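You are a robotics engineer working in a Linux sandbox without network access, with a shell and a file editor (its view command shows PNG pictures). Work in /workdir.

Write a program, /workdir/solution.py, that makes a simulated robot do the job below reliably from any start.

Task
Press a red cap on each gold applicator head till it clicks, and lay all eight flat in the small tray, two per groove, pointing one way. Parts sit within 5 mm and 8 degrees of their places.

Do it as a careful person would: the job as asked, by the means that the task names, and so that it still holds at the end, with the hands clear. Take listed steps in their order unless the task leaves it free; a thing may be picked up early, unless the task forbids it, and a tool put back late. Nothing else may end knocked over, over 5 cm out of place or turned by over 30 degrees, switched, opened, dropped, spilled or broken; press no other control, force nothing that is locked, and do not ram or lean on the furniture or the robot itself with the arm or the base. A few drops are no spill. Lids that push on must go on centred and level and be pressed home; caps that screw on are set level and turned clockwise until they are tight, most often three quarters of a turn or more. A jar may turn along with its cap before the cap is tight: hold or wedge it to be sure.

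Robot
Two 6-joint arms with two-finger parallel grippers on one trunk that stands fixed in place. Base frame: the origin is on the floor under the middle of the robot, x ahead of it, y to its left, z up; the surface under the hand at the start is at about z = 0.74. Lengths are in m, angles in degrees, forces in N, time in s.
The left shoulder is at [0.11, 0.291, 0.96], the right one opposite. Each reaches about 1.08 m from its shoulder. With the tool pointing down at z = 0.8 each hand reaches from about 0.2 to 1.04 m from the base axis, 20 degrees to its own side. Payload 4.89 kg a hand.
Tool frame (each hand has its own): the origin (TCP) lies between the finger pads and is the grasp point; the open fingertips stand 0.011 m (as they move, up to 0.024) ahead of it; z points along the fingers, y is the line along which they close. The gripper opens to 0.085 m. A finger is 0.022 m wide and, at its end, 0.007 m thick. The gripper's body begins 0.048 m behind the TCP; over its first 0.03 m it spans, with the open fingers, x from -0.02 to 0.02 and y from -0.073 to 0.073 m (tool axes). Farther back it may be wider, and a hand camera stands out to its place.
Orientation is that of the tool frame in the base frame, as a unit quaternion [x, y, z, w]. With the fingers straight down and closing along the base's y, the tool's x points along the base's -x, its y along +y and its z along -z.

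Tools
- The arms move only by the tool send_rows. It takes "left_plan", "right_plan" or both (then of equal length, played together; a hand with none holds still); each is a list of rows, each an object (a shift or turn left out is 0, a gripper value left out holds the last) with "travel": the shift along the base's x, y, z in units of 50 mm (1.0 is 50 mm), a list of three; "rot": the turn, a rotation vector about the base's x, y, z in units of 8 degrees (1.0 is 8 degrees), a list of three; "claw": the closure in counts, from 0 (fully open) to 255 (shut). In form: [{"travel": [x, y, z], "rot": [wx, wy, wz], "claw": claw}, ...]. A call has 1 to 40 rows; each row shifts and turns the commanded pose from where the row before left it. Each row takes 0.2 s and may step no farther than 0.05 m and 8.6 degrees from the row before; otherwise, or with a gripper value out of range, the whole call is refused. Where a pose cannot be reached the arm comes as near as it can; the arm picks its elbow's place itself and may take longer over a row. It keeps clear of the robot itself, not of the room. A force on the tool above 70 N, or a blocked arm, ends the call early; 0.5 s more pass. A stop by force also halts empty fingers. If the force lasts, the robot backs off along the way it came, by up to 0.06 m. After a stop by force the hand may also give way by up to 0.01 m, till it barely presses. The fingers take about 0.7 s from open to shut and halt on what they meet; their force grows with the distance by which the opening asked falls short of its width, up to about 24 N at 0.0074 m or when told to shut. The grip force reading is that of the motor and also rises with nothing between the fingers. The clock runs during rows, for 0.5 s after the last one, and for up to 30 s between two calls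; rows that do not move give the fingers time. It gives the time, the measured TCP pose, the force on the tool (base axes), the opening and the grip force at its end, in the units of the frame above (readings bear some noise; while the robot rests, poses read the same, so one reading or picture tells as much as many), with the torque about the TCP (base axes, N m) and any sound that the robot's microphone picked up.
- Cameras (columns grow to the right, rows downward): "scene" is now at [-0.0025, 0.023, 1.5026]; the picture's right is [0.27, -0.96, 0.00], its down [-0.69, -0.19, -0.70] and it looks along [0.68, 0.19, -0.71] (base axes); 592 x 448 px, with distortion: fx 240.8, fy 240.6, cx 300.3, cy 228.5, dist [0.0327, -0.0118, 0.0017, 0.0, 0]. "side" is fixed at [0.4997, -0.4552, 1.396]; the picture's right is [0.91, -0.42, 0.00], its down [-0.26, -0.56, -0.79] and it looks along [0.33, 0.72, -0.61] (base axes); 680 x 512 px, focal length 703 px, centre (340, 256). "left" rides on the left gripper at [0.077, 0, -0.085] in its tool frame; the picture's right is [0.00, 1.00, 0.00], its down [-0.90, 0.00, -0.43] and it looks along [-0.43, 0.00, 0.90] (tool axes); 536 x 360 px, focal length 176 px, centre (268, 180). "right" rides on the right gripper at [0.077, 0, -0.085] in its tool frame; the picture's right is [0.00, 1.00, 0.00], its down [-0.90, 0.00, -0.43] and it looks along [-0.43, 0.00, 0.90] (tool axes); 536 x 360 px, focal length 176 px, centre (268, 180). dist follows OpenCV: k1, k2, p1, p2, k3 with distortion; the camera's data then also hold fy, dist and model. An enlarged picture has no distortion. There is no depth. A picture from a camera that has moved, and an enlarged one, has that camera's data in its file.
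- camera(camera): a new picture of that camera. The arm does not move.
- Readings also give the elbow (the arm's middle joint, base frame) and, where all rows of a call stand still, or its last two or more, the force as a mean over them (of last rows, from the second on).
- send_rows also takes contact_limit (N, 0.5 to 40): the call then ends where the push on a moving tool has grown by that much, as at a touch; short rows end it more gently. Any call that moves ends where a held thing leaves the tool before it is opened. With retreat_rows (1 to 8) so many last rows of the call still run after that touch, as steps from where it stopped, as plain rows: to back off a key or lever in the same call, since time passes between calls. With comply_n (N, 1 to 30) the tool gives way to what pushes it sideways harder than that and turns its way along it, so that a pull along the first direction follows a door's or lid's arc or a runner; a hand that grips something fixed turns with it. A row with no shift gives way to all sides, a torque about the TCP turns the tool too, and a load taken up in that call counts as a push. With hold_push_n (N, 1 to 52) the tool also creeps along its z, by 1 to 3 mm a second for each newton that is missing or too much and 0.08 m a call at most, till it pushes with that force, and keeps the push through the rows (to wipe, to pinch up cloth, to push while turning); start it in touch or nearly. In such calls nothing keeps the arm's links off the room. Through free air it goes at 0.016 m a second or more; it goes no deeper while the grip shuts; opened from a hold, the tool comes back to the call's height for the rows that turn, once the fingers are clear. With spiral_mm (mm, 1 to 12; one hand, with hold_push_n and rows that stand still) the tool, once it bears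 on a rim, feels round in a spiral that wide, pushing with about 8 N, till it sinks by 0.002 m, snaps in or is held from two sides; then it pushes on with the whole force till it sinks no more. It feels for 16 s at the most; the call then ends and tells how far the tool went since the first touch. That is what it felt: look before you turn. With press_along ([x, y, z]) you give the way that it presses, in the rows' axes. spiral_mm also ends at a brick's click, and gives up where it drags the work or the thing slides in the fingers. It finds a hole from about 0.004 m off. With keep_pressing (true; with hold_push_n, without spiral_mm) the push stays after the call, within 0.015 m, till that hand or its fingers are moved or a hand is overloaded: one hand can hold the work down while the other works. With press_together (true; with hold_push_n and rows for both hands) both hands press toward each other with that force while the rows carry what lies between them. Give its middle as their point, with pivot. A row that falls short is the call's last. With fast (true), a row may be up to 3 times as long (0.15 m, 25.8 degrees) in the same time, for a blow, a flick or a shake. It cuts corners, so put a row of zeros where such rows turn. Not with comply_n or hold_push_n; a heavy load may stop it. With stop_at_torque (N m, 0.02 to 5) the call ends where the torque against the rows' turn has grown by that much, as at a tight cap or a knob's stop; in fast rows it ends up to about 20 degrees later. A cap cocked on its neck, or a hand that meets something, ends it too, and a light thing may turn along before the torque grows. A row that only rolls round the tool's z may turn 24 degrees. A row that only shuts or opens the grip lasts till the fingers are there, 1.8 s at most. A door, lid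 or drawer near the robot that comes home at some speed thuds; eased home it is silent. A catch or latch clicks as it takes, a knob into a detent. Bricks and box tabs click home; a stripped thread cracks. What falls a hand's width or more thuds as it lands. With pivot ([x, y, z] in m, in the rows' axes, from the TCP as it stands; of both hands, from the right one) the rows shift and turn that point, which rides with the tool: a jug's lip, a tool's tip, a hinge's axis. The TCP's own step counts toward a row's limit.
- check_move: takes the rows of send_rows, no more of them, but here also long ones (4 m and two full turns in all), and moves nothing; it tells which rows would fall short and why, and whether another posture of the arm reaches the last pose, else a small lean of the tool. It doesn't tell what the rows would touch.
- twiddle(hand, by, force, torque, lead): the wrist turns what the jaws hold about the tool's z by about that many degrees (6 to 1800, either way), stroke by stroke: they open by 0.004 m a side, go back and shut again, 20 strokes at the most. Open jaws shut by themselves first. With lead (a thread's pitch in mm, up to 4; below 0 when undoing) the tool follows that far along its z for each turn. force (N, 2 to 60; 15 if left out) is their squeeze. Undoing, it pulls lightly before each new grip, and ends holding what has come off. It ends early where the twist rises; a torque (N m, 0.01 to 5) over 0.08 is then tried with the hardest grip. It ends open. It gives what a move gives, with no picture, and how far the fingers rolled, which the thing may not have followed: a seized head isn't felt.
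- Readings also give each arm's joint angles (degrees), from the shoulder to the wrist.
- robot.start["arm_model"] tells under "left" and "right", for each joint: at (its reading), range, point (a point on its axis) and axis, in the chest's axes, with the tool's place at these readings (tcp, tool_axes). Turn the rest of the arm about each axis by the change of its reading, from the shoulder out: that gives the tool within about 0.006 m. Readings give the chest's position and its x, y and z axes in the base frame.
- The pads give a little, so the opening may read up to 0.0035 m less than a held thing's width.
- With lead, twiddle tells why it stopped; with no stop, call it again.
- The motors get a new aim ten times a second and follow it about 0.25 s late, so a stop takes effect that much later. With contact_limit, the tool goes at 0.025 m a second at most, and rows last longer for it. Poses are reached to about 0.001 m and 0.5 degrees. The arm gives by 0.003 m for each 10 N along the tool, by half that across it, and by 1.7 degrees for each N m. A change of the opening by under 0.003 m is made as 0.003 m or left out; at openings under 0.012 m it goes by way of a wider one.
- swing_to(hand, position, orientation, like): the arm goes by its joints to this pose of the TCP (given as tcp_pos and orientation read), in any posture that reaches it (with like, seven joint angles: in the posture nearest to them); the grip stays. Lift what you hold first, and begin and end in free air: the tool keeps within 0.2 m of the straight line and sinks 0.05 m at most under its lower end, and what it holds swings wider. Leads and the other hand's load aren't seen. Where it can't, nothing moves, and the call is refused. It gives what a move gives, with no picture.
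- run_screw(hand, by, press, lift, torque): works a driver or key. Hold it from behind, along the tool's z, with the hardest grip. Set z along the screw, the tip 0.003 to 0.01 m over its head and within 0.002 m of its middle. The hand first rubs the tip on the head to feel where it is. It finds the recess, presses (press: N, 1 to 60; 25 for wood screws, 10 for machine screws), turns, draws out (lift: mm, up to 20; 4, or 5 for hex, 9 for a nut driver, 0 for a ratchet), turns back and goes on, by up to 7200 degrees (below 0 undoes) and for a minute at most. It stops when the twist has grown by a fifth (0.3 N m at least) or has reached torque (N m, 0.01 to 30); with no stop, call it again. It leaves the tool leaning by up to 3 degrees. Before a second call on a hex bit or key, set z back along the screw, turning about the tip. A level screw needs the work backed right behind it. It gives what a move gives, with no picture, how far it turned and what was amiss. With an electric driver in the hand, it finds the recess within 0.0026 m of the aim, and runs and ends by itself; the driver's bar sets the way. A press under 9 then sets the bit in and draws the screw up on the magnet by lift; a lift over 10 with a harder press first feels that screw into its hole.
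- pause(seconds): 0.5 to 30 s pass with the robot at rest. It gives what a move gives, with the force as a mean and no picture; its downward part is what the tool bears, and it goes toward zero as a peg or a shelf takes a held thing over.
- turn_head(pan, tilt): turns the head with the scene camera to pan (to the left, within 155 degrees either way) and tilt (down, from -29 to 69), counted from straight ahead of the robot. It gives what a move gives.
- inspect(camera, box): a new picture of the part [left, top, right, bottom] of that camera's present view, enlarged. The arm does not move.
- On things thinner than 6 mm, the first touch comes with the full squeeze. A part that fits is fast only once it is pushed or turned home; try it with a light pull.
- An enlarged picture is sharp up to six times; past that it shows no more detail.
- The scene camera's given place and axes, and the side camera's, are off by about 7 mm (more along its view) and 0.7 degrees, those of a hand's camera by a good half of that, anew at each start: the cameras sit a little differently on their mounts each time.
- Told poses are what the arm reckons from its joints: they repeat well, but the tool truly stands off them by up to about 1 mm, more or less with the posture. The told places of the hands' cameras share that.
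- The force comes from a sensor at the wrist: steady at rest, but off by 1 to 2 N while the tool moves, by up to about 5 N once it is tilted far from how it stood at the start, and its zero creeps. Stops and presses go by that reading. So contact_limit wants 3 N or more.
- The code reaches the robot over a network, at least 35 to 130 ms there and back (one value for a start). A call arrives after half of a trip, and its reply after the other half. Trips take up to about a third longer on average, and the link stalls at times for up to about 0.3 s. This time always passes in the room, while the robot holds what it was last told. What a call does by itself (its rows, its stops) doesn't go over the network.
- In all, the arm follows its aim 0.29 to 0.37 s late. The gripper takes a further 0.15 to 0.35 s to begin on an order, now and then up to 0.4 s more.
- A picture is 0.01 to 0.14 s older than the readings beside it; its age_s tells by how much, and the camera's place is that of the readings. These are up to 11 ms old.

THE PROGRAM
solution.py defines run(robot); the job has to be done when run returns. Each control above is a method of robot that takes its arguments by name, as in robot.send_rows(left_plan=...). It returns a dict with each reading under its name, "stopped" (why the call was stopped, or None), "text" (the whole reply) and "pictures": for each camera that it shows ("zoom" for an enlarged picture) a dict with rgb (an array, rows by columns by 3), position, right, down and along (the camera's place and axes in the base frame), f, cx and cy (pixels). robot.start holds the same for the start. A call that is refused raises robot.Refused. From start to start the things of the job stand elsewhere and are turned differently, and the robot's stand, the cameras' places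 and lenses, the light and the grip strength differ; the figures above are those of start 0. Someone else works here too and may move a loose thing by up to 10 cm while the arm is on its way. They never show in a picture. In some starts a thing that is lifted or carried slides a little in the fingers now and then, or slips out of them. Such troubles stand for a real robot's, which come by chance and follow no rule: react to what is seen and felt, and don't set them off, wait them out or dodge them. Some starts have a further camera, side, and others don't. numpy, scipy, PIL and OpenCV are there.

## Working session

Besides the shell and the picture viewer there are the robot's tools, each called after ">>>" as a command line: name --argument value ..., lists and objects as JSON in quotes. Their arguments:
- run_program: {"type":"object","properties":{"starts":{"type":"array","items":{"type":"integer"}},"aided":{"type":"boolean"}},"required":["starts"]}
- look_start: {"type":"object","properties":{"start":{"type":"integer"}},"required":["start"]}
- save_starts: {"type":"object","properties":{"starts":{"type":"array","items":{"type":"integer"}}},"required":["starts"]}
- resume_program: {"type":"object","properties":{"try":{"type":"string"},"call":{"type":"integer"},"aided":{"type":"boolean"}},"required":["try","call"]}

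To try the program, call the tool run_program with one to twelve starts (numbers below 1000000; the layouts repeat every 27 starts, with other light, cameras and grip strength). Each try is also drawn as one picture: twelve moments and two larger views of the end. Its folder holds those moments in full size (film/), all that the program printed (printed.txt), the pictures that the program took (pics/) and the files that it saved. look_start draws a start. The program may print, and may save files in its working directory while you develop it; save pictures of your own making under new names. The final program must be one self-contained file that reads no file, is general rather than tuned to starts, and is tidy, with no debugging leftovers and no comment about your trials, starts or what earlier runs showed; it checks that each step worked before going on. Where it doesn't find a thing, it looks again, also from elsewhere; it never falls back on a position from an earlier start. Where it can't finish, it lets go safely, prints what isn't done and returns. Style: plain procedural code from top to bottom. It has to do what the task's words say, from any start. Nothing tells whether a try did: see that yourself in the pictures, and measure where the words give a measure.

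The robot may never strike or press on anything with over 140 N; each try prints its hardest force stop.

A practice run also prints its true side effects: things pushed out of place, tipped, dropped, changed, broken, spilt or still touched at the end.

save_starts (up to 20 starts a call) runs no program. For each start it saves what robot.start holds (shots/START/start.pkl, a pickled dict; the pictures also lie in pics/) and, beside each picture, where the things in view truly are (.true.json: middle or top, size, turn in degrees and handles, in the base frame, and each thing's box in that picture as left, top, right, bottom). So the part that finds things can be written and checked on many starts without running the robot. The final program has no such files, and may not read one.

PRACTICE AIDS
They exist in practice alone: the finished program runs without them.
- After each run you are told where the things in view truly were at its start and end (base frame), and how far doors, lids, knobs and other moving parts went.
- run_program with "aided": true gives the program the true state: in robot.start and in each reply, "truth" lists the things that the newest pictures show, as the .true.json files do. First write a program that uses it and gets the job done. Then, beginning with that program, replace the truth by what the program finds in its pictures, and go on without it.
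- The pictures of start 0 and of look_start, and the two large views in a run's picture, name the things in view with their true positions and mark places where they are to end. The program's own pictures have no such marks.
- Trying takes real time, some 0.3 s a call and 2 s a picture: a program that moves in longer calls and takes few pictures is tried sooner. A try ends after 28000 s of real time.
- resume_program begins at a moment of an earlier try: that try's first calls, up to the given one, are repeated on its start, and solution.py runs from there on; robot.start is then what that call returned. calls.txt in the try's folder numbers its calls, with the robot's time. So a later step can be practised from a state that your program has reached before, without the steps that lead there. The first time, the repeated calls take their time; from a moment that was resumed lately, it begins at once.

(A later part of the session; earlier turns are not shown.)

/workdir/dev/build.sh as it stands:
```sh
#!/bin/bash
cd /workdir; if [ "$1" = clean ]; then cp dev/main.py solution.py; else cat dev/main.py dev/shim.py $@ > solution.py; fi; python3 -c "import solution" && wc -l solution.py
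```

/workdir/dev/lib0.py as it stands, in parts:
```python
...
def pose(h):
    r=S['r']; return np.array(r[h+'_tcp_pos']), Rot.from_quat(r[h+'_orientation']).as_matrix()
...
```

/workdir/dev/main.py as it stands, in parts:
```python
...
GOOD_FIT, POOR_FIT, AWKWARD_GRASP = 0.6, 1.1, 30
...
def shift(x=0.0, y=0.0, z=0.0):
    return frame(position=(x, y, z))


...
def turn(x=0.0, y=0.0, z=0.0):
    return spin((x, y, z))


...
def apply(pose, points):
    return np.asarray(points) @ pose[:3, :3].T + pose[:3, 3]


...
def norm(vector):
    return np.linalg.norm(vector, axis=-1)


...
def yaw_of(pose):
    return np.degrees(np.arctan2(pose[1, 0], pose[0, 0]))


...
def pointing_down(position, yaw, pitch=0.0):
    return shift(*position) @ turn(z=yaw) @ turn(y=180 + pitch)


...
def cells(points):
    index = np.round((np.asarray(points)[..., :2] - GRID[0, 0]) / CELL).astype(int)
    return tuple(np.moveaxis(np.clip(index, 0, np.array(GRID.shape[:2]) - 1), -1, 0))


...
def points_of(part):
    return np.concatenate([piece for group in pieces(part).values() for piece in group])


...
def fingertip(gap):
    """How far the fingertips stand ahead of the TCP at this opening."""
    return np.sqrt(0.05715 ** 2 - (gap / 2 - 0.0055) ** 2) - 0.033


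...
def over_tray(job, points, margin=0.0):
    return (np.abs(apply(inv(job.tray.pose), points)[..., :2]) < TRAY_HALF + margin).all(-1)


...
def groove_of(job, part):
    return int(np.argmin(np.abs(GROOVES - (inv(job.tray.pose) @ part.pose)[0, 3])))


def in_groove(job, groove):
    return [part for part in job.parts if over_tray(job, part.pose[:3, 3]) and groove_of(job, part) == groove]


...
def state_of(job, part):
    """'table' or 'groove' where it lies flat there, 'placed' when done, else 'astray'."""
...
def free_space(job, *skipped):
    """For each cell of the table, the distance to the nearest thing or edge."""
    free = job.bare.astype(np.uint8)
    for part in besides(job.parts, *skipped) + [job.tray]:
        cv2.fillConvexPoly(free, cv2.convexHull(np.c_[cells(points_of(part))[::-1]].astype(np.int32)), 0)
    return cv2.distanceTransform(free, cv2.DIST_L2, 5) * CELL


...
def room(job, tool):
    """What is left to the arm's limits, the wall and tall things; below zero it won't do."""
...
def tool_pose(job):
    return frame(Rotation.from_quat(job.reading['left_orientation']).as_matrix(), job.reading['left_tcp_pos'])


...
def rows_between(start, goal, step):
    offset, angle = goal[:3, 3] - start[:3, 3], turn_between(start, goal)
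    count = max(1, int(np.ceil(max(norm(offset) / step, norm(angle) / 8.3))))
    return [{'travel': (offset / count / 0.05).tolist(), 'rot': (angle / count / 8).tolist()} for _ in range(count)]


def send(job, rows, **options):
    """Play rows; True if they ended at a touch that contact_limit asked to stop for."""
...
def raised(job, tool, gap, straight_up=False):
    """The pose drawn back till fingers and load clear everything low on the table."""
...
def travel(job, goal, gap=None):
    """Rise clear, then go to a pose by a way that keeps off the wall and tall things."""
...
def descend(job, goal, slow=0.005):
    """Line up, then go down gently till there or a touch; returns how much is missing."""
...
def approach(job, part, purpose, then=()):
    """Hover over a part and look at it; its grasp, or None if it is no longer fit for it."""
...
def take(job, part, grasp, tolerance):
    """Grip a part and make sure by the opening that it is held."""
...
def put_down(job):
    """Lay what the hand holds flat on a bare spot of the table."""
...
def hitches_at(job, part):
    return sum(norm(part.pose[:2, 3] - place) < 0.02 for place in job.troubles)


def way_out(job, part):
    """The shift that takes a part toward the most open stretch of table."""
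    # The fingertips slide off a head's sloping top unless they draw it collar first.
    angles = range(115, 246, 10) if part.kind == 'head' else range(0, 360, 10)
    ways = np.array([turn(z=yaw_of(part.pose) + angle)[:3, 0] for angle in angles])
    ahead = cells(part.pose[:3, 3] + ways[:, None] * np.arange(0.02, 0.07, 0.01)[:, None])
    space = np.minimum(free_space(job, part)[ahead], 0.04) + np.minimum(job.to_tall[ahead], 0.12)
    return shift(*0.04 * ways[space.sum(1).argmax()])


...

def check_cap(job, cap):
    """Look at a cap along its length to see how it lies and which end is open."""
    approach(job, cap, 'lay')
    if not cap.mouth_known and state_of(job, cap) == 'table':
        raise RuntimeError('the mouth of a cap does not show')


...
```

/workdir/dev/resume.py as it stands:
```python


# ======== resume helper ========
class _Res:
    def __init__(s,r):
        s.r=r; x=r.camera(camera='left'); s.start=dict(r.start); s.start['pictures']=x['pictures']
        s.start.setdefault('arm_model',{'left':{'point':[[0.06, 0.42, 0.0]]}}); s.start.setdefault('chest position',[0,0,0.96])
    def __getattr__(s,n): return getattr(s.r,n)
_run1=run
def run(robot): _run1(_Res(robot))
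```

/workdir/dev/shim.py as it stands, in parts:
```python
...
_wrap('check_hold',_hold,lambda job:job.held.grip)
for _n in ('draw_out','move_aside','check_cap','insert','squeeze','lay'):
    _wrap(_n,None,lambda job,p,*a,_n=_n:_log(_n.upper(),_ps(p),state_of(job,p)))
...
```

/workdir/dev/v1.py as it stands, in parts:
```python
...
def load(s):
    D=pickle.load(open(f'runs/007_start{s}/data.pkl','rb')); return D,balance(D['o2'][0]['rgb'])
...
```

```bash
cd /workdir && grep -v "        pair" runs/035_start608/log.txt | cut -c1-200 | head -60
```

```text
1093.0 p001 seek tray[614.  268.8 740. ] yaw 5.8 up 1.00 out 0.0 err 0.74
1101.5 p001    descend missing 7.7 err [0.4 0.5 7.7] F [0.3, 0.2, 0.7]
1101.5 p001 table 739.7
1125.1 p009 calibrated [-0.09, -8.1, -2.05, -0.04, 0.07, 0.06] tray[604.2 269.3 739.7] yaw 5.6 up 1.00 out 0.0 err inf cpu 1.0
1157.2 p015 SURVEY tray[604.3 269.1 739.7] yaw 5.6 up 1.00 out 0.0 err 0.17 wall [  0.6 100. ] 0.739 {'head': 1, 'cap': 1, 'pair': 7} cpu 23.7
1157.2 p015        head[843.6 279.7 746.5] yaw 98.3 up 0.99 out 0.0 err 0.16 table
1157.2 p015        cap[567.2 408.3 748.7] yaw -34.6 up 1.00 out 0.0 err 0.16 table
1157.2 p015 CHECK_CAP cap[567.2 408.3 748.7] yaw -34.6 up 1.00 out 0.0 err 0.16 table
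1160.9 p016   examine cap[566.9 408.3 748.7] yaw -34.6 up 1.00 out 0.0 err 0.10 table moved [-0.3 -0.   0. ] 0.0 mouth  TRUE-est [ 1.1 -0.3  0.3] dyaw -0.4 tilt 90 (est 90)
1160.9 p016 MOVE_ASIDE head[843.6 279.7 746.5] yaw 98.3 up 0.99 out 0.0 err 0.16 table
1165.9 p017   examine head[843.8 280.1 746.5] yaw 98.4 up 0.99 out 0.0 err 0.15 table moved [0.2 0.3 0. ] 0.1   TRUE-est [ 0.2 -0.1  0.5] dyaw -0.4 tilt 99 (est 99)
1165.9 p017 DRAW_OUT head[843.8 280.1 746.5] yaw 98.4 up 0.99 out 0.0 err 0.15 table
1172.2 p017    descend missing 3.7 err [ 0.9 -0.4  3.7] F [0.1, -0.2, 0.7]
1175.8 p017 INSERT head[810.4 258.1 746.5] yaw 98.4 up 0.99 out 0.0 err 0.15 table
1179.4 p018   examine head[812.4 261.9 746.5] yaw 98.3 up 0.99 out 0.0 err 0.13 table moved [2.  3.9 0. ] 0.1   TRUE-est [0.6 0.1 0.5] dyaw -0.3 tilt 99 (est 99)
1179.4 p018   grasp cost 4.6 open 45.0 lean [-4.9 -0.7] roll -80 room 9 q7 -81.5
1182.9 p018    descend missing 0.3 err [-0.1 -0.6  0.3] F [0.2, 0.2, 0.4]
1184.8 p018    gap asked 25.5 got 31.2 force 16.3
1192.5 p019   hold head slide [-0.7 -0.3 -0. ] turn [ 0. -0. -0.] errs [0.11, 0.09]  TRUE-est [1.  0.3 0.8] dyaw 0.1 tilt 90 (est 90)
1192.5 p020   examine cap[566.7 408.  748.7] yaw -34.6 up 1.00 out 0.0 err 0.13 table moved [-0.2 -0.3  0. ] 0.0 mouth  TRUE-est [ 1.3 -0.   0.3] dyaw -0.4 tilt 90 (est 90)
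1197.5 p020    descend missing 4.4 err [-0.3 -0.3  4.4] F [0.6, -0.1, 0.8]
1202.3 p020    gap asked 41.2 got 41.2 force 0.1
1202.3 p020 SQUEEZE pair[568.4 406.8 748.7] yaw -34.6 up 1.00 out 4.0 err inf table
1210.6 p021   examine pair[569.1 405.4 748.7] yaw -37.3 up 1.00 out 6.8 err 0.28 table moved [ 0.7 -1.5  0. ] 2.8   TRUE-est [1.  0.1 0.3] dyaw 0.3 tilt 90 (est 90)
1210.6 p021   grasp cost 0.0 open 70.8 lean [ 0. -0.] roll -141 room 56 q7 -138.3
1214.4 p021    descend missing 0.2 err [-0.2 -0.1  0.2] F [0.6, 0.0, 0.9]
1220.0 p021    send None ['heard: snap']
1220.0 p021    gap asked 0.0 got 50.0 force 27.6
1221.3 p021    gap asked 62.0 got 61.6 force 0.1
1221.3 p021 LAY pair[569.1 405.4 748.7] yaw -37.3 up 1.00 out 0.0 err 0.28 table
1225.5 p022   examine pair[568.8 405.8 748.7] yaw -37.2 up 1.00 out 0.0 err 0.13 table moved [-0.3  0.4  0. ] 0.1   TRUE-est [ 1.  -0.4  0.3] dyaw 0.2 tilt 90 (est 90)
1225.5 p022   grasp cost 0.0 open 45.0 lean [ 0. -0.] roll -51 room 65 q7 -51.3
1229.0 p022    descend missing 0.1 err [ 0.2 -0.2  0.1] F [0.5, -0.1, 0.4]
1230.5 p022    gap asked 25.5 got 30.8 force 16.3
1233.3 p023   tray tray[604.5 269.7 739.7] yaw 5.5 up 1.00 out 0.0 err 0.32 moved [0.3 0.7 0. ] 0.06  TRUE-est [ 0.5 -0.7  7.3] dyaw 0.5 tilt 0 (est 90)
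1233.3 p024   hold pair slide [0.6 0.6 0. ] turn [ 0. -0.  0.] errs [0.25, 0.33]  TRUE-est [ 0.5 -0.4  0.8] dyaw 0.4 tilt 90 (est 90)
1237.1 p024    descend missing 0.0 err [1.  0.1 0. ] F [0.5, -0.1, 0.4]
1238.4 p024    gap asked 38.8 got 38.4 force 0.0
1239.9 p025   examine pair[526.1 235.3 751.7] yaw -84.6 up 1.00 out 0.0 err 0.14 placed moved [-0.4 -0.3  0. ] 0.2   TRUE-est [ 0.6 -0.3  0.3] dyaw 0.6 tilt 90 (est 90)
1253.8 p029 SURVEY tray[604.2 269.4 739.7] yaw 5.6 up 1.00 out 0.0 err 0.18 wall [  0.9 100. ] 0.742 {'head': 0, 'cap': 0, 'pair': 8} cpu 1.6
1253.8 p029 real 175 cpu 30
```

```bash
cd /workdir/dev && cat > t37.py <<'E'
import glob,json,re,numpy as np
def truth(l):
    T={}
    for f in glob.glob(f'/workdir/shots/{l}/pics/*.true.json'):
        t=json.load(open(f))
        for x in (t if isinstance(t,list) else t.get('things',t)):
            if 'centre' in x: T[(x['name'],tuple(x['centre']))]=x
    return list(T.values())
n=0
for f in sorted(glob.glob('/workdir/runs/0*_start*/log.txt')):
    s=int(f.split('start')[-1].split('/')[0]); L=open(f).read().split('\n')
    i=[k for k,l in enumerate(L) if 'SURVEY' in l]
    if not i or float(L[i[0]].split()[0])>200: continue
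    T=truth(s%27); n+=1; bad=[]
    for l in [L[i[0]]]+[l for l in L[i[0]+1:i[0]+20] if re.match(r'\s*[\d.]+ p\d+\s{6,}\w+\[',l)]:
        m=re.search(r'(tray|head|cap)\[\s*([-\d.]+)\s+([-\d.]+)',l)
        if not m: continue
        p=np.array([float(m[2]),float(m[3])]); c=[np.array(t['centre'][:2])*1000 for t in T if m[1] in t['name']]
        d=min(np.linalg.norm(x-p) for x in c) if c else 0
        if d>8: bad.append((m[1],p.tolist(),round(d)))
    if bad: print(f.split('/')[-2],bad[:4])
print(n)
E
python3 t37.py | tail -40; grep -L FAULT /workdir/runs/0[12]*_start*/log.txt | xargs grep -c '!!' | grep -v ':0' | head -30
```

```text
023_start516 [('cap', [636.4, 132.5], 54)]
023_start517 [('cap', [628.6, 130.1], 52)]
023_start518 [('cap', [662.9, 154.6], 52)]
023_start519 [('cap', [763.4, 203.1], 54)]
024_start513 [('cap', [589.7, 202.3], 53)]
024_start515 [('cap', [370.0, 137.8], 52)]
024_start517 [('cap', [628.5, 130.2], 52)]
024_start518 [('cap', [662.9, 154.7], 52)]
024_start520 [('cap', [716.9, 125.5], 52)]
024_start521 [('cap', [664.3, 254.2], 53)]
024_start522 [('cap', [770.2, 214.8], 53)]
024_start523 [('cap', [698.9, 220.2], 52)]
025_start517 [('cap', [628.0, 130.2], 52)]
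025_start521 [('cap', [664.5, 255.1], 52)]
025_start524 [('cap', [364.2, 153.1], 54)]
025_start525 [('cap', [642.8, 148.6], 52)]
025_start526 [('cap', [713.5, 254.0], 53)]
025_start527 [('cap', [528.2, 230.1], 53)]
025_start528 [('cap', [629.1, 156.5], 52)]
025_start529 [('cap', [614.9, 152.6], 54)]
027_start530 [('cap', [765.7, 151.4], 53)]
027_start531 [('cap', [672.7, 139.4], 52)]
027_start532 [('cap', [672.5, 82.4], 54)]
027_start533 [('cap', [664.1, 153.6], 53)]
027_start534 [('cap', [624.5, 218.4], 53)]
027_start535 [('cap', [364.7, 153.8], 53)]
027_start536 [('cap', [563.4, 203.6], 53)]
027_start537 [('cap', [666.4, 253.3], 53)]
027_start538 [('cap', [663.2, 154.4], 53)]
027_start539 [('cap', [733.2, 83.5], 53)]
027_start541 [('cap', [714.7, 103.5], 54)]
027_start542 [('cap', [369.2, 138.0], 52)]
029_start608 [('cap', [526.7, 231.3], 53)]
031_start519 [('cap', [763.3, 203.1], 54)]
031_start608 [('cap', [526.8, 231.2], 53)]
032_start519 [('cap', [763.5, 202.7], 54)]
032_start608 [('cap', [526.6, 231.3], 53)]
032_start635 [('cap', [526.0, 232.3], 52)]
032_start662 [('cap', [526.9, 231.7], 53)]
110
/workdir/runs/013_start202/log.txt:40
```

```bash
cd /workdir/dev && sed -i 's/if d>8: bad/if d>8 and not (m[1]=="cap" and 50<d<56): bad/' t37.py && python3 t37.py | tail -30; python3 - <<'E'
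import glob,re
# any hold slides or examine moves beyond the usual in runs without injected faults
for f in sorted(glob.glob('/workdir/runs/0*_start*/log.txt')):
    t=open(f).read()
    if 'FAULT' in t: continue
    for l in t.split('\n'):
        m=re.search(r'slide \[\s*([-\d.]+)\s+([-\d.]+)',l)
        if m and max(abs(float(m[1])),abs(float(m[2])))>2.5: print(f.split('/')[-2],l[:150])
E
```

```text
110
```

```bash
cd /workdir && cp dev/main.py dev/main_035.py && bash dev/build.sh dev/faults.py
```

```text
1515 solution.py
```

>>> run_program --starts '[702,704,706,708,710,713,716,719]' --aided true

```text
start 702: the program ran to its end; ended at 935 s after 519 calls; force stops 0; side effects: none; picture: runs/036_start702/film.png
truly, at the start (base frame, m): small grooved tray middle [0.672, 0.231, 0.747], turned -89.0 degrees; gold applicator head middle [0.768, 0.378, 0.747], turned 66.0 degrees; gold applicator head middle [0.592, 0.114, 0.747], turned 163.0 degrees; gold applicator head middle [0.599, 0.386, 0.747], turned 157.0 degrees; gold applicator head middle [0.877, 0.15, 0.747], turned 109.0 degrees; gold applicator head middle [0.718, 0.045, 0.747], turned -5.0 degrees; gold applicator head middle [0.78, 0.118, 0.747], turned 180.0 degrees; gold applicator head middle [0.659, 0.082, 0.747], turned -168.0 degrees; gold applicator head middle [0.836, 0.361, 0.747], turned 169.0 degrees; red cap middle [0.752, 0.26, 0.752], turned 1.0 degrees; red cap middle [0.753, 0.206, 0.752], turned 1.0 degrees; red cap middle [0.698, 0.259, 0.752], turned 1.0 degrees; red cap middle [0.699, 0.201, 0.752], turned 1.0 degrees; red cap middle [0.644, 0.259, 0.752], turned 1.0 degrees; red cap middle [0.645, 0.203, 0.752], turned 1.0 degrees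; red cap middle [0.59, 0.255, 0.752], turned 1.0 degrees
truly, at the end (base frame, m): small grooved tray middle [0.672, 0.229, 0.747], turned -89.0 degrees; gold applicator head middle [0.644, 0.259, 0.753], turned 1.0 degrees; gold applicator head middle [0.592, 0.206, 0.752], turned 1.0 degrees; gold applicator head middle [0.7, 0.206, 0.752], turned 1.0 degrees; gold applicator head middle [0.699, 0.259, 0.752], turned 1.0 degrees; gold applicator head middle [0.718, 0.045, 0.747], turned -5.0 degrees; gold applicator head middle [0.78, 0.118, 0.747], turned 180.0 degrees; gold applicator head middle [0.59, 0.257, 0.753], turned 1.0 degrees; gold applicator head middle [0.646, 0.205, 0.752], turned 1.0 degrees; red cap middle [0.753, 0.258, 0.752], turned 1.0 degrees; red cap middle [0.753, 0.21, 0.752], turned 1.0 degrees; red cap middle [0.7, 0.199, 0.752], turned 1.0 degrees; red cap middle [0.699, 0.252, 0.752], turned 1.0 degrees; red cap middle [0.646, 0.198, 0.752], turned 1.0 degrees; red cap middle [0.644, 0.251, 0.753], turned 1.0 degrees; red cap middle [0.592, 0.199, 0.752], turned 1.0 degrees
Hitch: the part slipped out of the fingers
Hitch: the part slipped out of the fingers
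Hitch: the fingers met something on the way down
Hitch: the fingers met something on the way down
Hitch: the fingers met something on the way down
Hitch: the part slipped out of the fingers
Hitch: the part slipped out of the fingers
Hitch: the fingers met something on the way down
Hitch: the fingers met something on the way down
Hitch: the fingers met something on the way down
Hitch: the fingers met something on the way down
Hitch: the fingers met something on the way down
Hitch: the fingers met something on the way down
Not done: 2 of the 8 capped heads are not in their places in the tray.

start 704: the program ran to its end; ended at 1223 s after 598 calls; force stops 0; side effects: none; picture: runs/036_start704/film.png
truly, at the start (base frame, m): small grooved tray middle [0.45, 0.165, 0.747], turned -89.0 degrees; gold applicator head middle [0.59, 0.291, 0.747], turned 20.0 degrees; gold applicator head middle [0.611, 0.166, 0.747], turned -61.0 degrees; gold applicator head middle [0.568, 0.368, 0.747], turned 13.0 degrees; gold applicator head middle [0.317, -0.064, 0.747], turned 76.0 degrees; gold applicator head middle [0.321, 0.05, 0.747], turned 110.0 degrees; gold applicator head middle [0.346, 0.326, 0.747], turned -132.0 degrees; gold applicator head middle [0.457, 0.365, 0.747], turned 40.0 degrees; gold applicator head middle [0.572, -0.064, 0.747], turned -101.0 degrees; red cap middle [0.53, 0.195, 0.752], turned 1.0 degrees; red cap middle [0.532, 0.14, 0.752], turned 1.0 degrees; red cap middle [0.476, 0.193, 0.752], turned 1.0 degrees; red cap middle [0.478, 0.136, 0.752], turned 1.0 degrees; red cap middle [0.422, 0.193, 0.752], turned 1.0 degrees; red cap middle [0.424, 0.137, 0.752], turned 1.0 degrees; red cap middle [0.368, 0.19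, 0.752], turned 1.0 degrees
truly, at the end (base frame, m): small grooved tray middle [0.449, 0.162, 0.747], turned -87.0 degrees; gold applicator head middle [0.369, 0.135, 0.752], turned 3.0 degrees; gold applicator head middle [0.529, 0.195, 0.752], turned -177.0 degrees; gold applicator head middle [0.477, 0.141, 0.752], turned -177.0 degrees; gold applicator head middle [0.421, 0.191, 0.752], turned 3.0 degrees; gold applicator head middle [0.475, 0.194, 0.752], turned 3.0 degrees; gold applicator head middle [0.423, 0.138, 0.752], turned 3.0 degrees; gold applicator head middle [0.531, 0.144, 0.752], turned 3.0 degrees; gold applicator head middle [0.367, 0.188, 0.752], turned 3.0 degrees; red cap middle [0.532, 0.136, 0.752], turned 3.0 degrees; red cap middle [0.529, 0.188, 0.752], turned 3.0 degrees; red cap middle [0.478, 0.134, 0.752], turned 3.0 degrees; red cap middle [0.475, 0.187, 0.752], turned 3.0 degrees; red cap middle [0.424, 0.13, 0.752], turned 3.0 degrees; red cap middle [0.421, 0.184, 0.752], turned 3.0 degrees; red cap middle [0.37, 0.127, 0.752], turned 3.0 degrees
Hitch: the part slipped out of the fingers
Hitch: a cap is not where it was
Hitch: a head is not in its cap
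Hitch: the part slipped out of the fingers
Hitch: the part slipped out of the fingers
Hitch: the part slipped out of the fingers
Hitch: stopped in row 1 (left hand): the held thing left the tool; the commanded pose is now the measured one
Hitch: stopped in row 3 (left hand): the held thing left the tool; the commanded pose is now the measured one
All eight heads are capped and lie in the tray.

start 706: the program ran to its end; ended at 989 s after 492 calls; force stops 0; side effects: none; picture: runs/036_start706/film.png
truly, at the start (base frame, m): small grooved tray middle [0.711, 0.152, 0.747], turned -92.0 degrees; gold applicator head middle [0.685, 0.392, 0.747], turned 99.0 degrees; gold applicator head middle [0.55, 0.059, 0.747], turned -14.0 degrees; gold applicator head middle [0.742, 0.285, 0.747], turned 79.0 degrees; gold applicator head middle [0.639, -0.029, 0.747], turned 132.0 degrees; gold applicator head middle [0.755, 0.394, 0.747], turned 127.0 degrees; gold applicator head middle [0.872, -0.008, 0.747], turned 90.0 degrees; gold applicator head middle [0.548, 0.209, 0.747], turned 76.0 degrees; gold applicator head middle [0.875, 0.215, 0.747], turned 165.0 degrees; red cap middle [0.793, 0.177, 0.752], turned -2.0 degrees; red cap middle [0.791, 0.123, 0.752], turned -2.0 degrees; red cap middle [0.739, 0.179, 0.752], turned -2.0 degrees; red cap middle [0.737, 0.122, 0.752], turned -2.0 degrees; red cap middle [0.685, 0.182, 0.752], turned -2.0 degrees; red cap middle [0.683, 0.126, 0.752], turned -2.0 degrees; red cap middle [0.631, 0.182, 0.752], turned -2.0 degrees
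truly, at the end (base frame, m): small grooved tray middle [0.711, 0.149, 0.747], turned -92.0 degrees; gold applicator head middle [0.683, 0.127, 0.752], turned -2.0 degrees; gold applicator head middle [0.685, 0.18, 0.752], turned -2.0 degrees; gold applicator head middle [0.791, 0.122, 0.752], turned -2.0 degrees; gold applicator head middle [0.793, 0.176, 0.752], turned -2.0 degrees; gold applicator head middle [0.629, 0.129, 0.752], turned -2.0 degrees; gold applicator head middle [0.739, 0.178, 0.752], turned -2.0 degrees; gold applicator head middle [0.631, 0.181, 0.752], turned -2.0 degrees; gold applicator head middle [0.737, 0.125, 0.752], turned -2.0 degrees; red cap middle [0.791, 0.115, 0.752], turned -2.0 degrees; red cap middle [0.793, 0.168, 0.752], turned -2.0 degrees; red cap middle [0.737, 0.118, 0.752], turned -2.0 degrees; red cap middle [0.739, 0.171, 0.752], turned -2.0 degrees; red cap middle [0.683, 0.12, 0.752], turned -2.0 degrees; red cap middle [0.685, 0.173, 0.752], turned -2.0 degrees; red cap middle [0.629, 0.122, 0.752], turned -2.0 degrees
Hitch: things in the tray have moved
Hitch: the part slipped out of the fingers
Hitch: the part slipped out of the fingers
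Hitch: a pair is not where it was
Hitch: the part slipped out of the fingers
Hitch: the part slipped out of the fingers
Hitch: a pair is not where it was
All eight heads are capped and lie in the tray.

start 708: the program ran to its end; ended at 999 s after 469 calls; force stops 0; side effects: none; picture: runs/036_start708/film.png
truly, at the start (base frame, m): small grooved tray middle [0.846, 0.23, 0.747], turned -90.0 degrees; gold applicator head middle [0.825, 0.426, 0.747], turned -33.0 degrees; gold applicator head middle [0.907, 0.394, 0.747], turned -36.0 degrees; gold applicator head middle [0.781, 0.492, 0.747], turned 66.0 degrees; gold applicator head middle [0.7, 0.083, 0.747], turned 83.0 degrees; gold applicator head middle [0.688, 0.343, 0.747], turned 135.0 degrees; gold applicator head middle [0.787, 0.084, 0.747], turned 143.0 degrees; gold applicator head middle [0.945, 0.049, 0.747], turned -84.0 degrees; gold applicator head middle [0.803, 0.019, 0.747], turned -80.0 degrees; red cap middle [0.927, 0.257, 0.752], turned 0.0 degrees; red cap middle [0.927, 0.203, 0.752], turned 0.0 degrees; red cap middle [0.873, 0.258, 0.752], turned 0.0 degrees; red cap middle [0.873, 0.2, 0.752], turned 0.0 degrees; red cap middle [0.819, 0.259, 0.752], turned 0.0 degrees; red cap middle [0.819, 0.202, 0.752], turned 0.0 degrees; red cap middle [0.765, 0.257, 0.752], turned 0.0 degrees
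truly, at the end (base frame, m): small grooved tray middle [0.846, 0.233, 0.747], turned -90.0 degrees; gold applicator head middle [0.927, 0.263, 0.752], turned -180.0 degrees; gold applicator head middle [0.927, 0.21, 0.752], turned 0.0 degrees; gold applicator head middle [0.873, 0.261, 0.752], turned 0.0 degrees; gold applicator head middle [0.765, 0.262, 0.752], turned 0.0 degrees; gold applicator head middle [0.873, 0.208, 0.752], turned 0.0 degrees; gold applicator head middle [0.819, 0.261, 0.752], turned 0.0 degrees; gold applicator head middle [0.765, 0.209, 0.752], turned 0.0 degrees; gold applicator head middle [0.819, 0.208, 0.752], turned 0.0 degrees; red cap middle [0.927, 0.203, 0.752], turned 0.0 degrees; red cap middle [0.927, 0.256, 0.752], turned 0.0 degrees; red cap middle [0.873, 0.201, 0.752], turned 0.0 degrees; red cap middle [0.873, 0.254, 0.752], turned 0.0 degrees; red cap middle [0.819, 0.201, 0.752], turned 0.0 degrees; red cap middle [0.819, 0.254, 0.752], turned 0.0 degrees; red cap middle [0.765, 0.202, 0.752], turned 0.0 degrees
Hitch: the part slipped out of the fingers
Hitch: a pair is not where it was
Hitch: the part slipped out of the fingers
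Hitch: things in the tray have moved
Hitch: a head cannot be reached
Hitch: the part slipped out of the fingers
All eight heads are capped and lie in the tray.

start 710: the program ran to its end; ended at 917 s after 449 calls; force stops 0; side effects: none; picture: runs/036_start710/film.png
truly, at the start (base frame, m): small grooved tray middle [0.746, 0.28, 0.747], turned -90.0 degrees; gold applicator head middle [0.801, 0.155, 0.747], turned -121.0 degrees; gold applicator head middle [0.702, 0.447, 0.747], turned -51.0 degrees; gold applicator head middle [0.77, 0.43, 0.747], turned -15.0 degrees; gold applicator head middle [0.736, 0.013, 0.747], turned -44.0 degrees; gold applicator head middle [0.593, 0.308, 0.747], turned 37.0 degrees; gold applicator head middle [0.708, 0.143, 0.747], turned 95.0 degrees; gold applicator head middle [0.925, 0.18, 0.747], turned 107.0 degrees; gold applicator head middle [0.909, 0.309, 0.747], turned -58.0 degrees; red cap middle [0.827, 0.307, 0.752], turned 0.0 degrees; red cap middle [0.827, 0.253, 0.752], turned 0.0 degrees; red cap middle [0.773, 0.308, 0.752], turned 0.0 degrees; red cap middle [0.773, 0.25, 0.752], turned 0.0 degrees; red cap middle [0.719, 0.309, 0.752], turned 0.0 degrees; red cap middle [0.719, 0.252, 0.752], turned 0.0 degrees; red cap middle [0.665, 0.307, 0.752], turned 0.0 degrees
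truly, at the end (base frame, m): small grooved tray middle [0.746, 0.28, 0.747], turned -90.0 degrees; gold applicator head middle [0.773, 0.309, 0.752], turned 0.0 degrees; gold applicator head middle [0.827, 0.257, 0.752], turned 0.0 degrees; gold applicator head middle [0.827, 0.309, 0.752], turned 0.0 degrees; gold applicator head middle [0.665, 0.308, 0.752], turned 0.0 degrees; gold applicator head middle [0.719, 0.257, 0.752], turned 0.0 degrees; gold applicator head middle [0.719, 0.31, 0.752], turned 0.0 degrees; gold applicator head middle [0.665, 0.255, 0.752], turned 0.0 degrees; gold applicator head middle [0.773, 0.255, 0.752], turned 0.0 degrees; red cap middle [0.827, 0.25, 0.752], turned 0.0 degrees; red cap middle [0.827, 0.302, 0.752], turned 0.0 degrees; red cap middle [0.773, 0.248, 0.752], turned 0.0 degrees; red cap middle [0.773, 0.302, 0.752], turned 0.0 degrees; red cap middle [0.719, 0.25, 0.752], turned 0.0 degrees; red cap middle [0.719, 0.303, 0.752], turned 0.0 degrees; red cap middle [0.665, 0.248, 0.752], turned 0.0 degrees
Hitch: a cap is not where it was
Hitch: a cap is not where it was
Hitch: the part slipped out of the fingers
Hitch: the part slipped out of the fingers
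All eight heads are capped and lie in the tray.

start 713: the program ran to its end; ended at 925 s after 456 calls; force stops 0; side effects: none; picture: runs/036_start713/film.png
truly, at the start (base frame, m): small grooved tray middle [0.446, 0.18, 0.747], turned -90.0 degrees; gold applicator head middle [0.399, 0.376, 0.747], turned -110.0 degrees; gold applicator head middle [0.283, 0.298, 0.747], turned 42.0 degrees; gold applicator head middle [0.293, 0.067, 0.747], turned -26.0 degrees; gold applicator head middle [0.283, 0.175, 0.747], turned -26.0 degrees; gold applicator head middle [0.631, 0.208, 0.747], turned 17.0 degrees; gold applicator head middle [0.616, 0.34, 0.747], turned -32.0 degrees; gold applicator head middle [0.409, 0.3, 0.747], turned -159.0 degrees; gold applicator head middle [0.403, 0.051, 0.747], turned -57.0 degrees; red cap middle [0.527, 0.208, 0.752], turned 0.0 degrees; red cap middle [0.527, 0.153, 0.752], turned 0.0 degrees; red cap middle [0.473, 0.208, 0.752], turned 0.0 degrees; red cap middle [0.473, 0.15, 0.752], turned 0.0 degrees; red cap middle [0.419, 0.209, 0.752], turned 0.0 degrees; red cap middle [0.419, 0.153, 0.752], turned 0.0 degrees; red cap middle [0.365, 0.207, 0.752], turned 0.0 degrees
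truly, at the end (base frame, m): small grooved tray middle [0.445, 0.183, 0.747], turned -90.0 degrees; gold applicator head middle [0.418, 0.159, 0.752], turned 0.0 degrees; gold applicator head middle [0.364, 0.213, 0.752], turned 0.0 degrees; gold applicator head middle [0.418, 0.212, 0.752], turned 0.0 degrees; gold applicator head middle [0.472, 0.213, 0.752], turned 0.0 degrees; gold applicator head middle [0.364, 0.161, 0.752], turned 0.0 degrees; gold applicator head middle [0.526, 0.213, 0.752], turned 0.0 degrees; gold applicator head middle [0.472, 0.16, 0.752], turned 0.0 degrees; gold applicator head middle [0.526, 0.161, 0.752], turned 0.0 degrees; red cap middle [0.526, 0.206, 0.752], turned 0.0 degrees; red cap middle [0.526, 0.154, 0.752], turned 0.0 degrees; red cap middle [0.472, 0.153, 0.752], turned 0.0 degrees; red cap middle [0.472, 0.206, 0.752], turned 0.0 degrees; red cap middle [0.418, 0.152, 0.752], turned 0.0 degrees; red cap middle [0.418, 0.205, 0.752], turned 0.0 degrees; red cap middle [0.364, 0.154, 0.752], turned 0.0 degrees
Hitch: the part slipped out of the fingers
Hitch: the part slipped out of the fingers
Hitch: a cap is not where it was
Hitch: the part slipped out of the fingers
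Hitch: the part slipped out of the fingers
All eight heads are capped and lie in the tray.

start 716: the program ran to its end; ended at 1074 s after 558 calls; force stops 0; side effects: none; picture: runs/036_start716/film.png
truly, at the start (base frame, m): small grooved tray middle [0.605, 0.266, 0.747], turned -84.0 degrees; gold applicator head middle [0.703, 0.502, 0.747], turned 115.0 degrees; gold applicator head middle [0.607, 0.087, 0.747], turned 151.0 degrees; gold applicator head middle [0.773, 0.341, 0.747], turned -61.0 degrees; gold applicator head middle [0.512, 0.129, 0.747], turned 128.0 degrees; gold applicator head middle [0.686, 0.407, 0.747], turned 44.0 degrees; gold applicator head middle [0.582, 0.433, 0.747], turned 13.0 degrees; gold applicator head middle [0.831, 0.253, 0.747], turned -151.0 degrees; gold applicator head middle [0.77, 0.105, 0.747], turned -155.0 degrees; red cap middle [0.683, 0.302, 0.752], turned 6.0 degrees; red cap middle [0.689, 0.248, 0.752], turned 6.0 degrees; red cap middle [0.629, 0.296, 0.752], turned 6.0 degrees; red cap middle [0.635, 0.239, 0.752], turned 6.0 degrees; red cap middle [0.575, 0.291, 0.752], turned 6.0 degrees; red cap middle [0.581, 0.236, 0.752], turned 6.0 degrees; red cap middle [0.522, 0.284, 0.752], turned 6.0 degrees
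truly, at the end (base frame, m): small grooved tray middle [0.606, 0.26, 0.747], turned -84.0 degrees; gold applicator head middle [0.522, 0.281, 0.752], turned 6.0 degrees; gold applicator head middle [0.689, 0.247, 0.752], turned 6.0 degrees; gold applicator head middle [0.528, 0.229, 0.752], turned 6.0 degrees; gold applicator head middle [0.63, 0.293, 0.752], turned 6.0 degrees; gold applicator head middle [0.582, 0.235, 0.752], turned 6.0 degrees; gold applicator head middle [0.635, 0.24, 0.752], turned 6.0 degrees; gold applicator head middle [0.683, 0.298, 0.752], turned 6.0 degrees; gold applicator head middle [0.576, 0.287, 0.752], turned 6.0 degrees; red cap middle [0.684, 0.291, 0.752], turned 6.0 degrees; red cap middle [0.69, 0.24, 0.752], turned 6.0 degrees; red cap middle [0.636, 0.233, 0.752], turned 6.0 degrees; red cap middle [0.63, 0.285, 0.752], turned 6.0 degrees; red cap middle [0.582, 0.228, 0.752], turned 6.0 degrees; red cap middle [0.577, 0.279, 0.752], turned 6.0 degrees; red cap middle [0.529, 0.222, 0.752], turned 6.0 degrees
Hitch: the part slipped out of the fingers
Hitch: the tray is not where it was
Hitch: the part slipped out of the fingers
Hitch: the part slipped out of the fingers
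Hitch: the mouth of a cap does not show
Hitch: the mouth of a cap does not show
Hitch: the part slipped out of the fingers
Hitch: a pair is not where it was
All eight heads are capped and lie in the tray.

start 719: the program ran to its end; ended at 895 s after 432 calls; force stops 0; side effects: none; picture: runs/036_start719/film.png
truly, at the start (base frame, m): small grooved tray middle [0.846, 0.18, 0.747], turned -90.0 degrees; gold applicator head middle [0.688, 0.347, 0.747], turned -93.0 degrees; gold applicator head middle [0.815, 0.053, 0.747], turned 10.0 degrees; gold applicator head middle [0.694, 0.071, 0.747], turned -118.0 degrees; gold applicator head middle [0.687, 0.157, 0.747], turned 100.0 degrees; gold applicator head middle [0.79, 0.324, 0.747], turned 134.0 degrees; gold applicator head middle [0.955, 0.017, 0.747], turned 98.0 degrees; gold applicator head middle [1.006, 0.176, 0.747], turned -64.0 degrees; gold applicator head middle [1.014, 0.325, 0.747], turned 111.0 degrees; red cap middle [0.927, 0.207, 0.752], turned 0.0 degrees; red cap middle [0.927, 0.153, 0.752], turned 0.0 degrees; red cap middle [0.873, 0.208, 0.752], turned 0.0 degrees; red cap middle [0.873, 0.15, 0.752], turned 0.0 degrees; red cap middle [0.819, 0.209, 0.752], turned 0.0 degrees; red cap middle [0.819, 0.152, 0.752], turned 0.0 degrees; red cap middle [0.765, 0.207, 0.752], turned 0.0 degrees
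truly, at the end (base frame, m): small grooved tray middle [0.846, 0.182, 0.747], turned -90.0 degrees; gold applicator head middle [0.873, 0.213, 0.752], turned 0.0 degrees; gold applicator head middle [0.819, 0.159, 0.752], turned 0.0 degrees; gold applicator head middle [0.765, 0.211, 0.752], turned 0.0 degrees; gold applicator head middle [0.819, 0.211, 0.752], turned 0.0 degrees; gold applicator head middle [0.927, 0.213, 0.752], turned 0.0 degrees; gold applicator head middle [0.766, 0.158, 0.753], turned 0.0 degrees; gold applicator head middle [0.873, 0.16, 0.752], turned 0.0 degrees; gold applicator head middle [0.927, 0.161, 0.752], turned 0.0 degrees; red cap middle [0.927, 0.154, 0.752], turned 0.0 degrees; red cap middle [0.927, 0.205, 0.752], turned 0.0 degrees; red cap middle [0.873, 0.153, 0.752], turned 0.0 degrees; red cap middle [0.873, 0.206, 0.752], turned 0.0 degrees; red cap middle [0.819, 0.204, 0.752], turned 0.0 degrees; red cap middle [0.819, 0.152, 0.752], turned 0.0 degrees; red cap middle [0.766, 0.151, 0.753], turned 0.0 degrees
Hitch: the part slipped out of the fingers
Hitch: the part slipped out of the fingers
Hitch: the part slipped out of the fingers
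All eight heads are capped and lie in the tray.
```

```bash
cd /workdir && grep -nE "FAULT|!!|MOVE_ASIDE cap|DRAW" runs/036_start702/log.txt | cut -c1-170; echo; n=$(grep -n "fingers met" runs/036_start702/log.txt | head -1 | cut -d: -f1); sed -n "$((n-25)),$((n+60))p" runs/036_start702/log.txt | grep -v "      head\[" | cut -c1-190
```

```text
22:  53.4 p019 MOVE_ASIDE cap[752.4 205.3 751.7] yaw -88.7 up 1.00 out 0.0 err 0.16 groove
27:  63.6 p020 FAULT drop cap at [779.2 212.6 783. ] over tray
28:  68.4 p020 !! in send : the part slipped out of the fingers 
46:  82.8 p030 MOVE_ASIDE cap[778.7 212.8 762.7] yaw -89.1 up 1.00 out 0.0 err 0.15 astray
51: 100.7 p032 FAULT drop cap at [778.6 211.9 773.3] over tray
52: 105.3 p032 !! in send : the part slipped out of the fingers 
70: 121.2 p042 MOVE_ASIDE cap[750.9 259.6 751.7] yaw -88.6 up 1.00 out 0.0 err 0.15 groove
74: 128.9 p043 !! in straddle : the fingers met something on the way down 
92: 142.7 p053 MOVE_ASIDE cap[751.5 259.7 751.7] yaw -88.7 up 1.00 out 0.0 err 0.13 groove
96: 150.4 p054 !! in straddle : the fingers met something on the way down 
114: 163.8 p064 MOVE_ASIDE cap[753.6 211.6 751.7] yaw -88.4 up 1.00 out 0.0 err 0.10 groove
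118: 171.9 p065 !! in straddle : the fingers met something on the way down 
136: 185.8 p075 MOVE_ASIDE cap[699.  200.8 751.7] yaw -88.7 up 1.00 out 0.0 err 0.13 groove
141: 195.1 p076 FAULT drop cap at [699.7 199.9 767.4] over tray
142: 200.4 p076 !! in send : the part slipped out of the fingers 
160: 214.7 p086 MOVE_ASIDE cap[697.6 257.9 751.7] yaw -88.8 up 1.00 out 0.0 err 0.12 groove
165: 226.5 p087 FAULT drop cap at [698.9 257.3 783. ] over tray
166: 231.8 p087 !! in send : the part slipped out of the fingers 
184: 245.9 p097 MOVE_ASIDE cap[698.9 199.8 751.7] yaw -88.8 up 1.00 out 0.0 err 0.13 groove
210: 312.6 p103 MOVE_ASIDE cap[697.6 258.8 751.7] yaw -88.7 up 1.00 out 0.0 err 0.12 groove
256: 410.0 p117 MOVE_ASIDE cap[644.6 201.2 751.7] yaw -88.8 up 1.00 out 0.0 err 0.17 groove
284: 470.0 p123 MOVE_ASIDE cap[643.3 257.3 751.7] yaw -88.8 up 1.00 out 0.0 err 0.18 groove
330: 558.2 p137 MOVE_ASIDE cap[590.6 200.7 751.7] yaw -88.8 up 1.00 out 0.0 err 0.22 groove
345: 590.8 p140 FAULT slide head 0.7 -1.7 7.2
358: 616.0 p143 MOVE_ASIDE cap[589.7 254.1 751.7] yaw -88.7 up 1.00 out 0.0 err 0.20 groove
405: 718.8 p157 MOVE_ASIDE cap[752.3 257.4 751.7] yaw -89.1 up 1.00 out 0.0 err 0.12 groove
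409: 726.4 p158 !! in straddle : the fingers met something on the way down 
421: 738.2 p164 MOVE_ASIDE cap[752.6 209.5 751.7] yaw -89.1 up 1.00 out 0.0 err 0.16 groove
425: 746.1 p165 !! in straddle : the fingers met something on the way down 
437: 757.8 p171 MOVE_ASIDE cap[751.5 257.  751.7] yaw -89.0 up 1.00 out 0.0 err 0.14 groove
441: 765.8 p172 !! in straddle : the fingers met something on the way down 
453: 777.7 p178 MOVE_ASIDE cap[752.9 209.5 751.7] yaw -88.9 up 1.00 out 0.0 err 0.16 groove
457: 785.4 p179 !! in straddle : the fingers met something on the way down 
469: 797.1 p185 MOVE_ASIDE cap[751.6 256.8 751.7] yaw -89.1 up 1.00 out 0.0 err 0.14 groove
473: 805.3 p186 !! in straddle : the fingers met something on the way down 
485: 817.2 p192 MOVE_ASIDE cap[752.7 209.2 751.7] yaw -89.1 up 1.00 out 0.0 err 0.17 groove
489: 825.3 p193 !! in straddle : the fingers met something on the way down 
534: 933.4 p223 FAULT tray by 12

  97.7 p032    descend missing 0.6 err [ 0.2 -0.8  0.6] F [-0.2, -0.1, 0.4]
  99.7 p032    gap asked 25.5 got 31.2 force 14.9
 100.7 p032 FAULT drop cap at [778.6 211.9 773.3] over tray
 105.3 p032 !! in send : the part slipped out of the fingers 
 121.2 p042 SURVEY tray[670.5 229.6 739.7] yaw 1.5 up 1.00 out 0.0 err 0.13 wall [  0. 100.] 0.684 {'head': 8, 'cap': 8, 'pair': 0} cpu 4.1
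 121.2 p042        cap[698.4 200.8 751.7] yaw -88.6 up 1.00 out 0.0 err 0.14 groove
 121.2 p042        cap[644.2 202.  751.7] yaw -88.5 up 1.00 out 0.0 err 0.12 groove
 121.2 p042        cap[589.9 201.5 751.7] yaw -88.4 up 1.00 out 0.0 err 0.22 groove
 121.2 p042        cap[588.6 254.8 751.7] yaw -88.4 up 1.00 out 0.0 err 0.20 groove
 121.2 p042        cap[696.9 258.5 751.7] yaw -88.5 up 1.00 out 0.0 err 0.12 groove
 121.2 p042        cap[642.6 258.  751.7] yaw -88.5 up 1.00 out 0.0 err 0.14 groove
 121.2 p042        cap[750.9 259.6 751.7] yaw -88.6 up 1.00 out 0.0 err 0.15 groove
 121.2 p042        cap[753.4 211.6 751.7] yaw -88.4 up 1.00 out 0.0 err 0.10 groove
 121.2 p042 MOVE_ASIDE cap[750.9 259.6 751.7] yaw -88.6 up 1.00 out 0.0 err 0.15 groove
 125.3 p043   examine cap[752.2 259.4 751.7] yaw -88.4 up 1.00 out 0.0 err 0.35 groove moved [ 1.3 -0.2  0. ] 0.2   TRUE-est [-0.2  0.6  0.3] dyaw -0.6 tilt 90 (est 90)
 125.3 p043   grasp cost 53.1 open 56.0 lean [ 0. -0.] roll 4 room 72 q7 3.7
 128.9 p043    descend missing 6.0 err [-0.6 -0.3  6. ] F [-0.2, 0.0, 0.8]
 128.9 p043 !! in straddle : the fingers met something on the way down 
 142.7 p053 SURVEY tray[671.  229.7 739.7] yaw 1.5 up 1.00 out 0.0 err 0.18 wall [  0. 100.] 0.684 {'head': 8, 'cap': 8, 'pair': 0} cpu 4.1
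 142.7 p053        cap[698.9 200.8 751.7] yaw -88.6 up 1.00 out 0.0 err 0.12 groove
 142.7 p053        cap[644.7 202.  751.7] yaw -88.5 up 1.00 out 0.0 err 0.12 groove
 142.7 p053        cap[590.5 201.4 751.7] yaw -88.4 up 1.00 out 0.0 err 0.18 groove
 142.7 p053        cap[589.1 254.9 751.7] yaw -88.3 up 1.00 out 0.0 err 0.19 groove
 142.7 p053        cap[697.4 258.6 751.7] yaw -88.5 up 1.00 out 0.0 err 0.12 groove
 142.7 p053        cap[643.1 258.1 751.7] yaw -88.5 up 1.00 out 0.0 err 0.11 groove
 142.7 p053        cap[751.5 259.7 751.7] yaw -88.7 up 1.00 out 0.0 err 0.13 groove
 142.7 p053        cap[754.  211.5 751.7] yaw -88.4 up 1.00 out 0.0 err 0.10 groove
 142.7 p053 MOVE_ASIDE cap[751.5 259.7 751.7] yaw -88.7 up 1.00 out 0.0 err 0.13 groove
 146.8 p054   examine cap[752.2 259.3 751.7] yaw -88.3 up 1.00 out 0.0 err 0.34 groove moved [ 0.7 -0.5  0. ] 0.4   TRUE-est [-0.2  0.7  0.3] dyaw -0.7 tilt 90 (est 90)
 146.8 p054   grasp cost 78.1 open 56.0 lean [ 0. -0.] roll 4 room 72 q7 3.3
 150.4 p054    descend missing 5.4 err [-0.2 -0.4  5.4] F [0.0, -0.1, 0.9]
 150.4 p054 !! in straddle : the fingers met something on the way down 
 163.8 p064 SURVEY tray[670.7 229.8 739.7] yaw 1.5 up 1.00 out 0.0 err 0.16 wall [  0. 100.] 0.684 {'head': 8, 'cap': 8, 'pair': 0} cpu 3.6
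 163.8 p064        cap[698.6 200.8 751.7] yaw -88.5 up 1.00 out 0.0 err 0.10 groove
 163.8 p064        cap[644.3 202.1 751.7] yaw -88.5 up 1.00 out 0.0 err 0.13 groove
 163.8 p064        cap[590.1 201.7 751.7] yaw -88.5 up 1.00 out 0.0 err 0.22 groove
 163.8 p064        cap[588.7 255.  751.7] yaw -88.4 up 1.00 out 0.0 err 0.18 groove
 163.8 p064        cap[697.1 258.7 751.7] yaw -88.5 up 1.00 out 0.0 err 0.13 groove
 163.8 p064        cap[642.9 258.2 751.7] yaw -88.6 up 1.00 out 0.0 err 0.09 groove
 163.8 p064        cap[751.2 259.8 751.7] yaw -88.5 up 1.00 out 0.0 err 0.15 groove
 163.8 p064        cap[753.6 211.6 751.7] yaw -88.4 up 1.00 out 0.0 err 0.10 groove
 163.8 p064 MOVE_ASIDE cap[753.6 211.6 751.7] yaw -88.4 up 1.00 out 0.0 err 0.10 groove
 167.9 p065   examine cap[755.  211.1 751.7] yaw -88.3 up 1.00 out 0.0 err 0.37 groove moved [ 1.4 -0.4  0. ] 0.1   TRUE-est [-1.   0.9  1.3] dyaw -0.7 tilt 90 (est 90)
 167.9 p065   grasp cost 79.0 open 56.0 lean [ 0. -0.] roll 8 room 72 q7 7.8
 171.9 p065    descend missing 4.1 err [-0.6 -0.7  4.1] F [0.0, 0.2, 1.0]
 171.9 p065 !! in straddle : the fingers met something on the way down 
 185.8 p075 SURVEY tray[671.1 229.6 739.7] yaw 1.5 up 1.00 out 0.0 err 0.14 wall [  0. 100.] 0.684 {'head': 8, 'cap': 8, 'pair': 0} cpu 4.0
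 185.8 p075        cap[699.  200.8 751.7] yaw -88.7 up 1.00 out 0.0 err 0.13 groove
 185.8 p075        cap[644.7 201.9 751.7] yaw -88.5 up 1.00 out 0.0 err 0.15 groove
 185.8 p075        cap[590.6 201.5 751.7] yaw -88.5 up 1.00 out 0.0 err 0.20 groove
 185.8 p075        cap[589.2 254.9 751.7] yaw -88.4 up 1.00 out 0.0 err 0.19 groove
 185.8 p075        cap[697.5 258.5 751.7] yaw -88.5 up 1.00 out 0.0 err 0.14 groove
 185.8 p075        cap[643.3 258.  751.7] yaw -88.3 up 1.00 out 0.0 err 0.12 groove
 185.8 p075        cap[751.5 259.6 751.7] yaw -88.5 up 1.00 out 0.0 err 0.14 groove
 185.8 p075        cap[754.  211.4 751.7] yaw -88.4 up 1.00 out 0.0 err 0.10 groove
```

```bash
cd /workdir/dev && python3 - <<'E'
s=open('main.py').read()
old=s[s.index('def way_out(job, part):'):s.index('def check_cap(job, cap):')]
new='''def way_into_open(job, part):
    """A part on the table with the shift that takes it toward the most open stretch."""
    # The fingertips slide off a head's sloping top unless they draw it collar first.
    angles = range(115, 246, 10) if part.kind == 'head' else range(0, 360, 10)
    ways = np.array([turn(z=yaw_of(part.pose) + angle)[:3, 0] for angle in angles])
    ahead = cells(part.pose[:3, 3] + ways[:, None] * np.arange(0.02, 0.07, 0.01)[:, None])
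    space = np.minimum(free_space(job, part)[ahead], 0.04) + np.minimum(job.to_tall[ahead], 0.12)
    return part, shift(*0.04 * ways[space.sum(1).argmax()])


def way_apart(job, part):
    """Of two parts close together in a groove, the inner one with the shift that lets a finger between."""
    inside = sorted(in_groove(job, groove_of(job, part)), key=lambda p: norm((p.pose - job.tray.pose)[:2, 3]))
    if len(inside) != 2 or any(p.pose[2, 3] > job.table + 0.015 for p in inside):
        return None
    along = job.tray.pose[:3, 1]
    apart = (inside[0].pose - inside[1].pose)[:3, 3] @ along
    missing = sum(map(length, inside)) / 2 + 0.013 - abs(apart)
    return (inside[0], shift(*along * missing * np.sign(apart))) if missing > 0.002 else None


def draw_along(job, part, way):
    """Press the shut fingertips lightly on a part and draw it along by a shift."""
    crest = np.r_[apply(part.pose, [-0.016 * (part.kind == 'head'), 0, 0])[:2], points_of(part)[:, 2].max()]
    options = [pointing_down(crest, yaw, pitch) @ shift(z=-fingertip(0))
               for pitch in (0, 10, -10, 20, -20) for yaw in sorted(range(-180, 180, 30), key=abs)]
    tool = next((tool for tool in options if min(room(job, tool), room(job, way @ tool)) > 0), None)
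    if tool is None:
        raise RuntimeError('a %s cannot be reached' % part.kind)
    travel(job, raised(job, tool, 0.0), 0.0)
    descend(job, tool @ shift(z=0.004), slow=0.01)
    here = tool_pose(job)
    send(job, [{}] * 6 + rows_between(here, way @ here, 0.002) + [{}], hold_push_n=3)
    part.pose = way @ part.pose


def move_aside(job, part):
    """Bring a part from a groove or an awkward place to a bare spot."""
    state = state_of(job, part)
    grasp = approach(job, part, 'move')
    # Where every grasp is awkward, making room and grasping all the same are tried by turns.
    awkward = grasp is None or (grasp.cost > AWKWARD_GRASP and hitches_at(job, part) % 2 == 0)
    way = (way_apart if over_tray(job, part.pose[:3, 3]) else way_into_open)(job, part)
    if awkward and way and state_of(job, part) == state:
        draw_along(job, *way)
    elif grasp:
        take(job, part, grasp, 0.015)
        put_down(job)


'''
s=s.replace(old,new)
open('main.py','w').write(s)
s=open('shim.py').read()
s=s.replace("for _n in ('draw_out',","for _n in ('draw_along',")
open('shim.py','w').write(s)
E
cd ..; tail -3 runs/036_start702/calls.txt; python3 -c "
import pickle
for l in (0,14): print(pickle.load(open('shots/%d/start.pkl'%l,'rb'))['arm_model']['left']['point'][0])"; bash dev/build.sh dev/resume.py
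```

```text
517 933.4 s send_rows
518 933.5 s inspect
519 934.9 s send_rows
[0.06, 0.42, 0.0]
[0.06, 0.42, 0.0]
1487 solution.py
```

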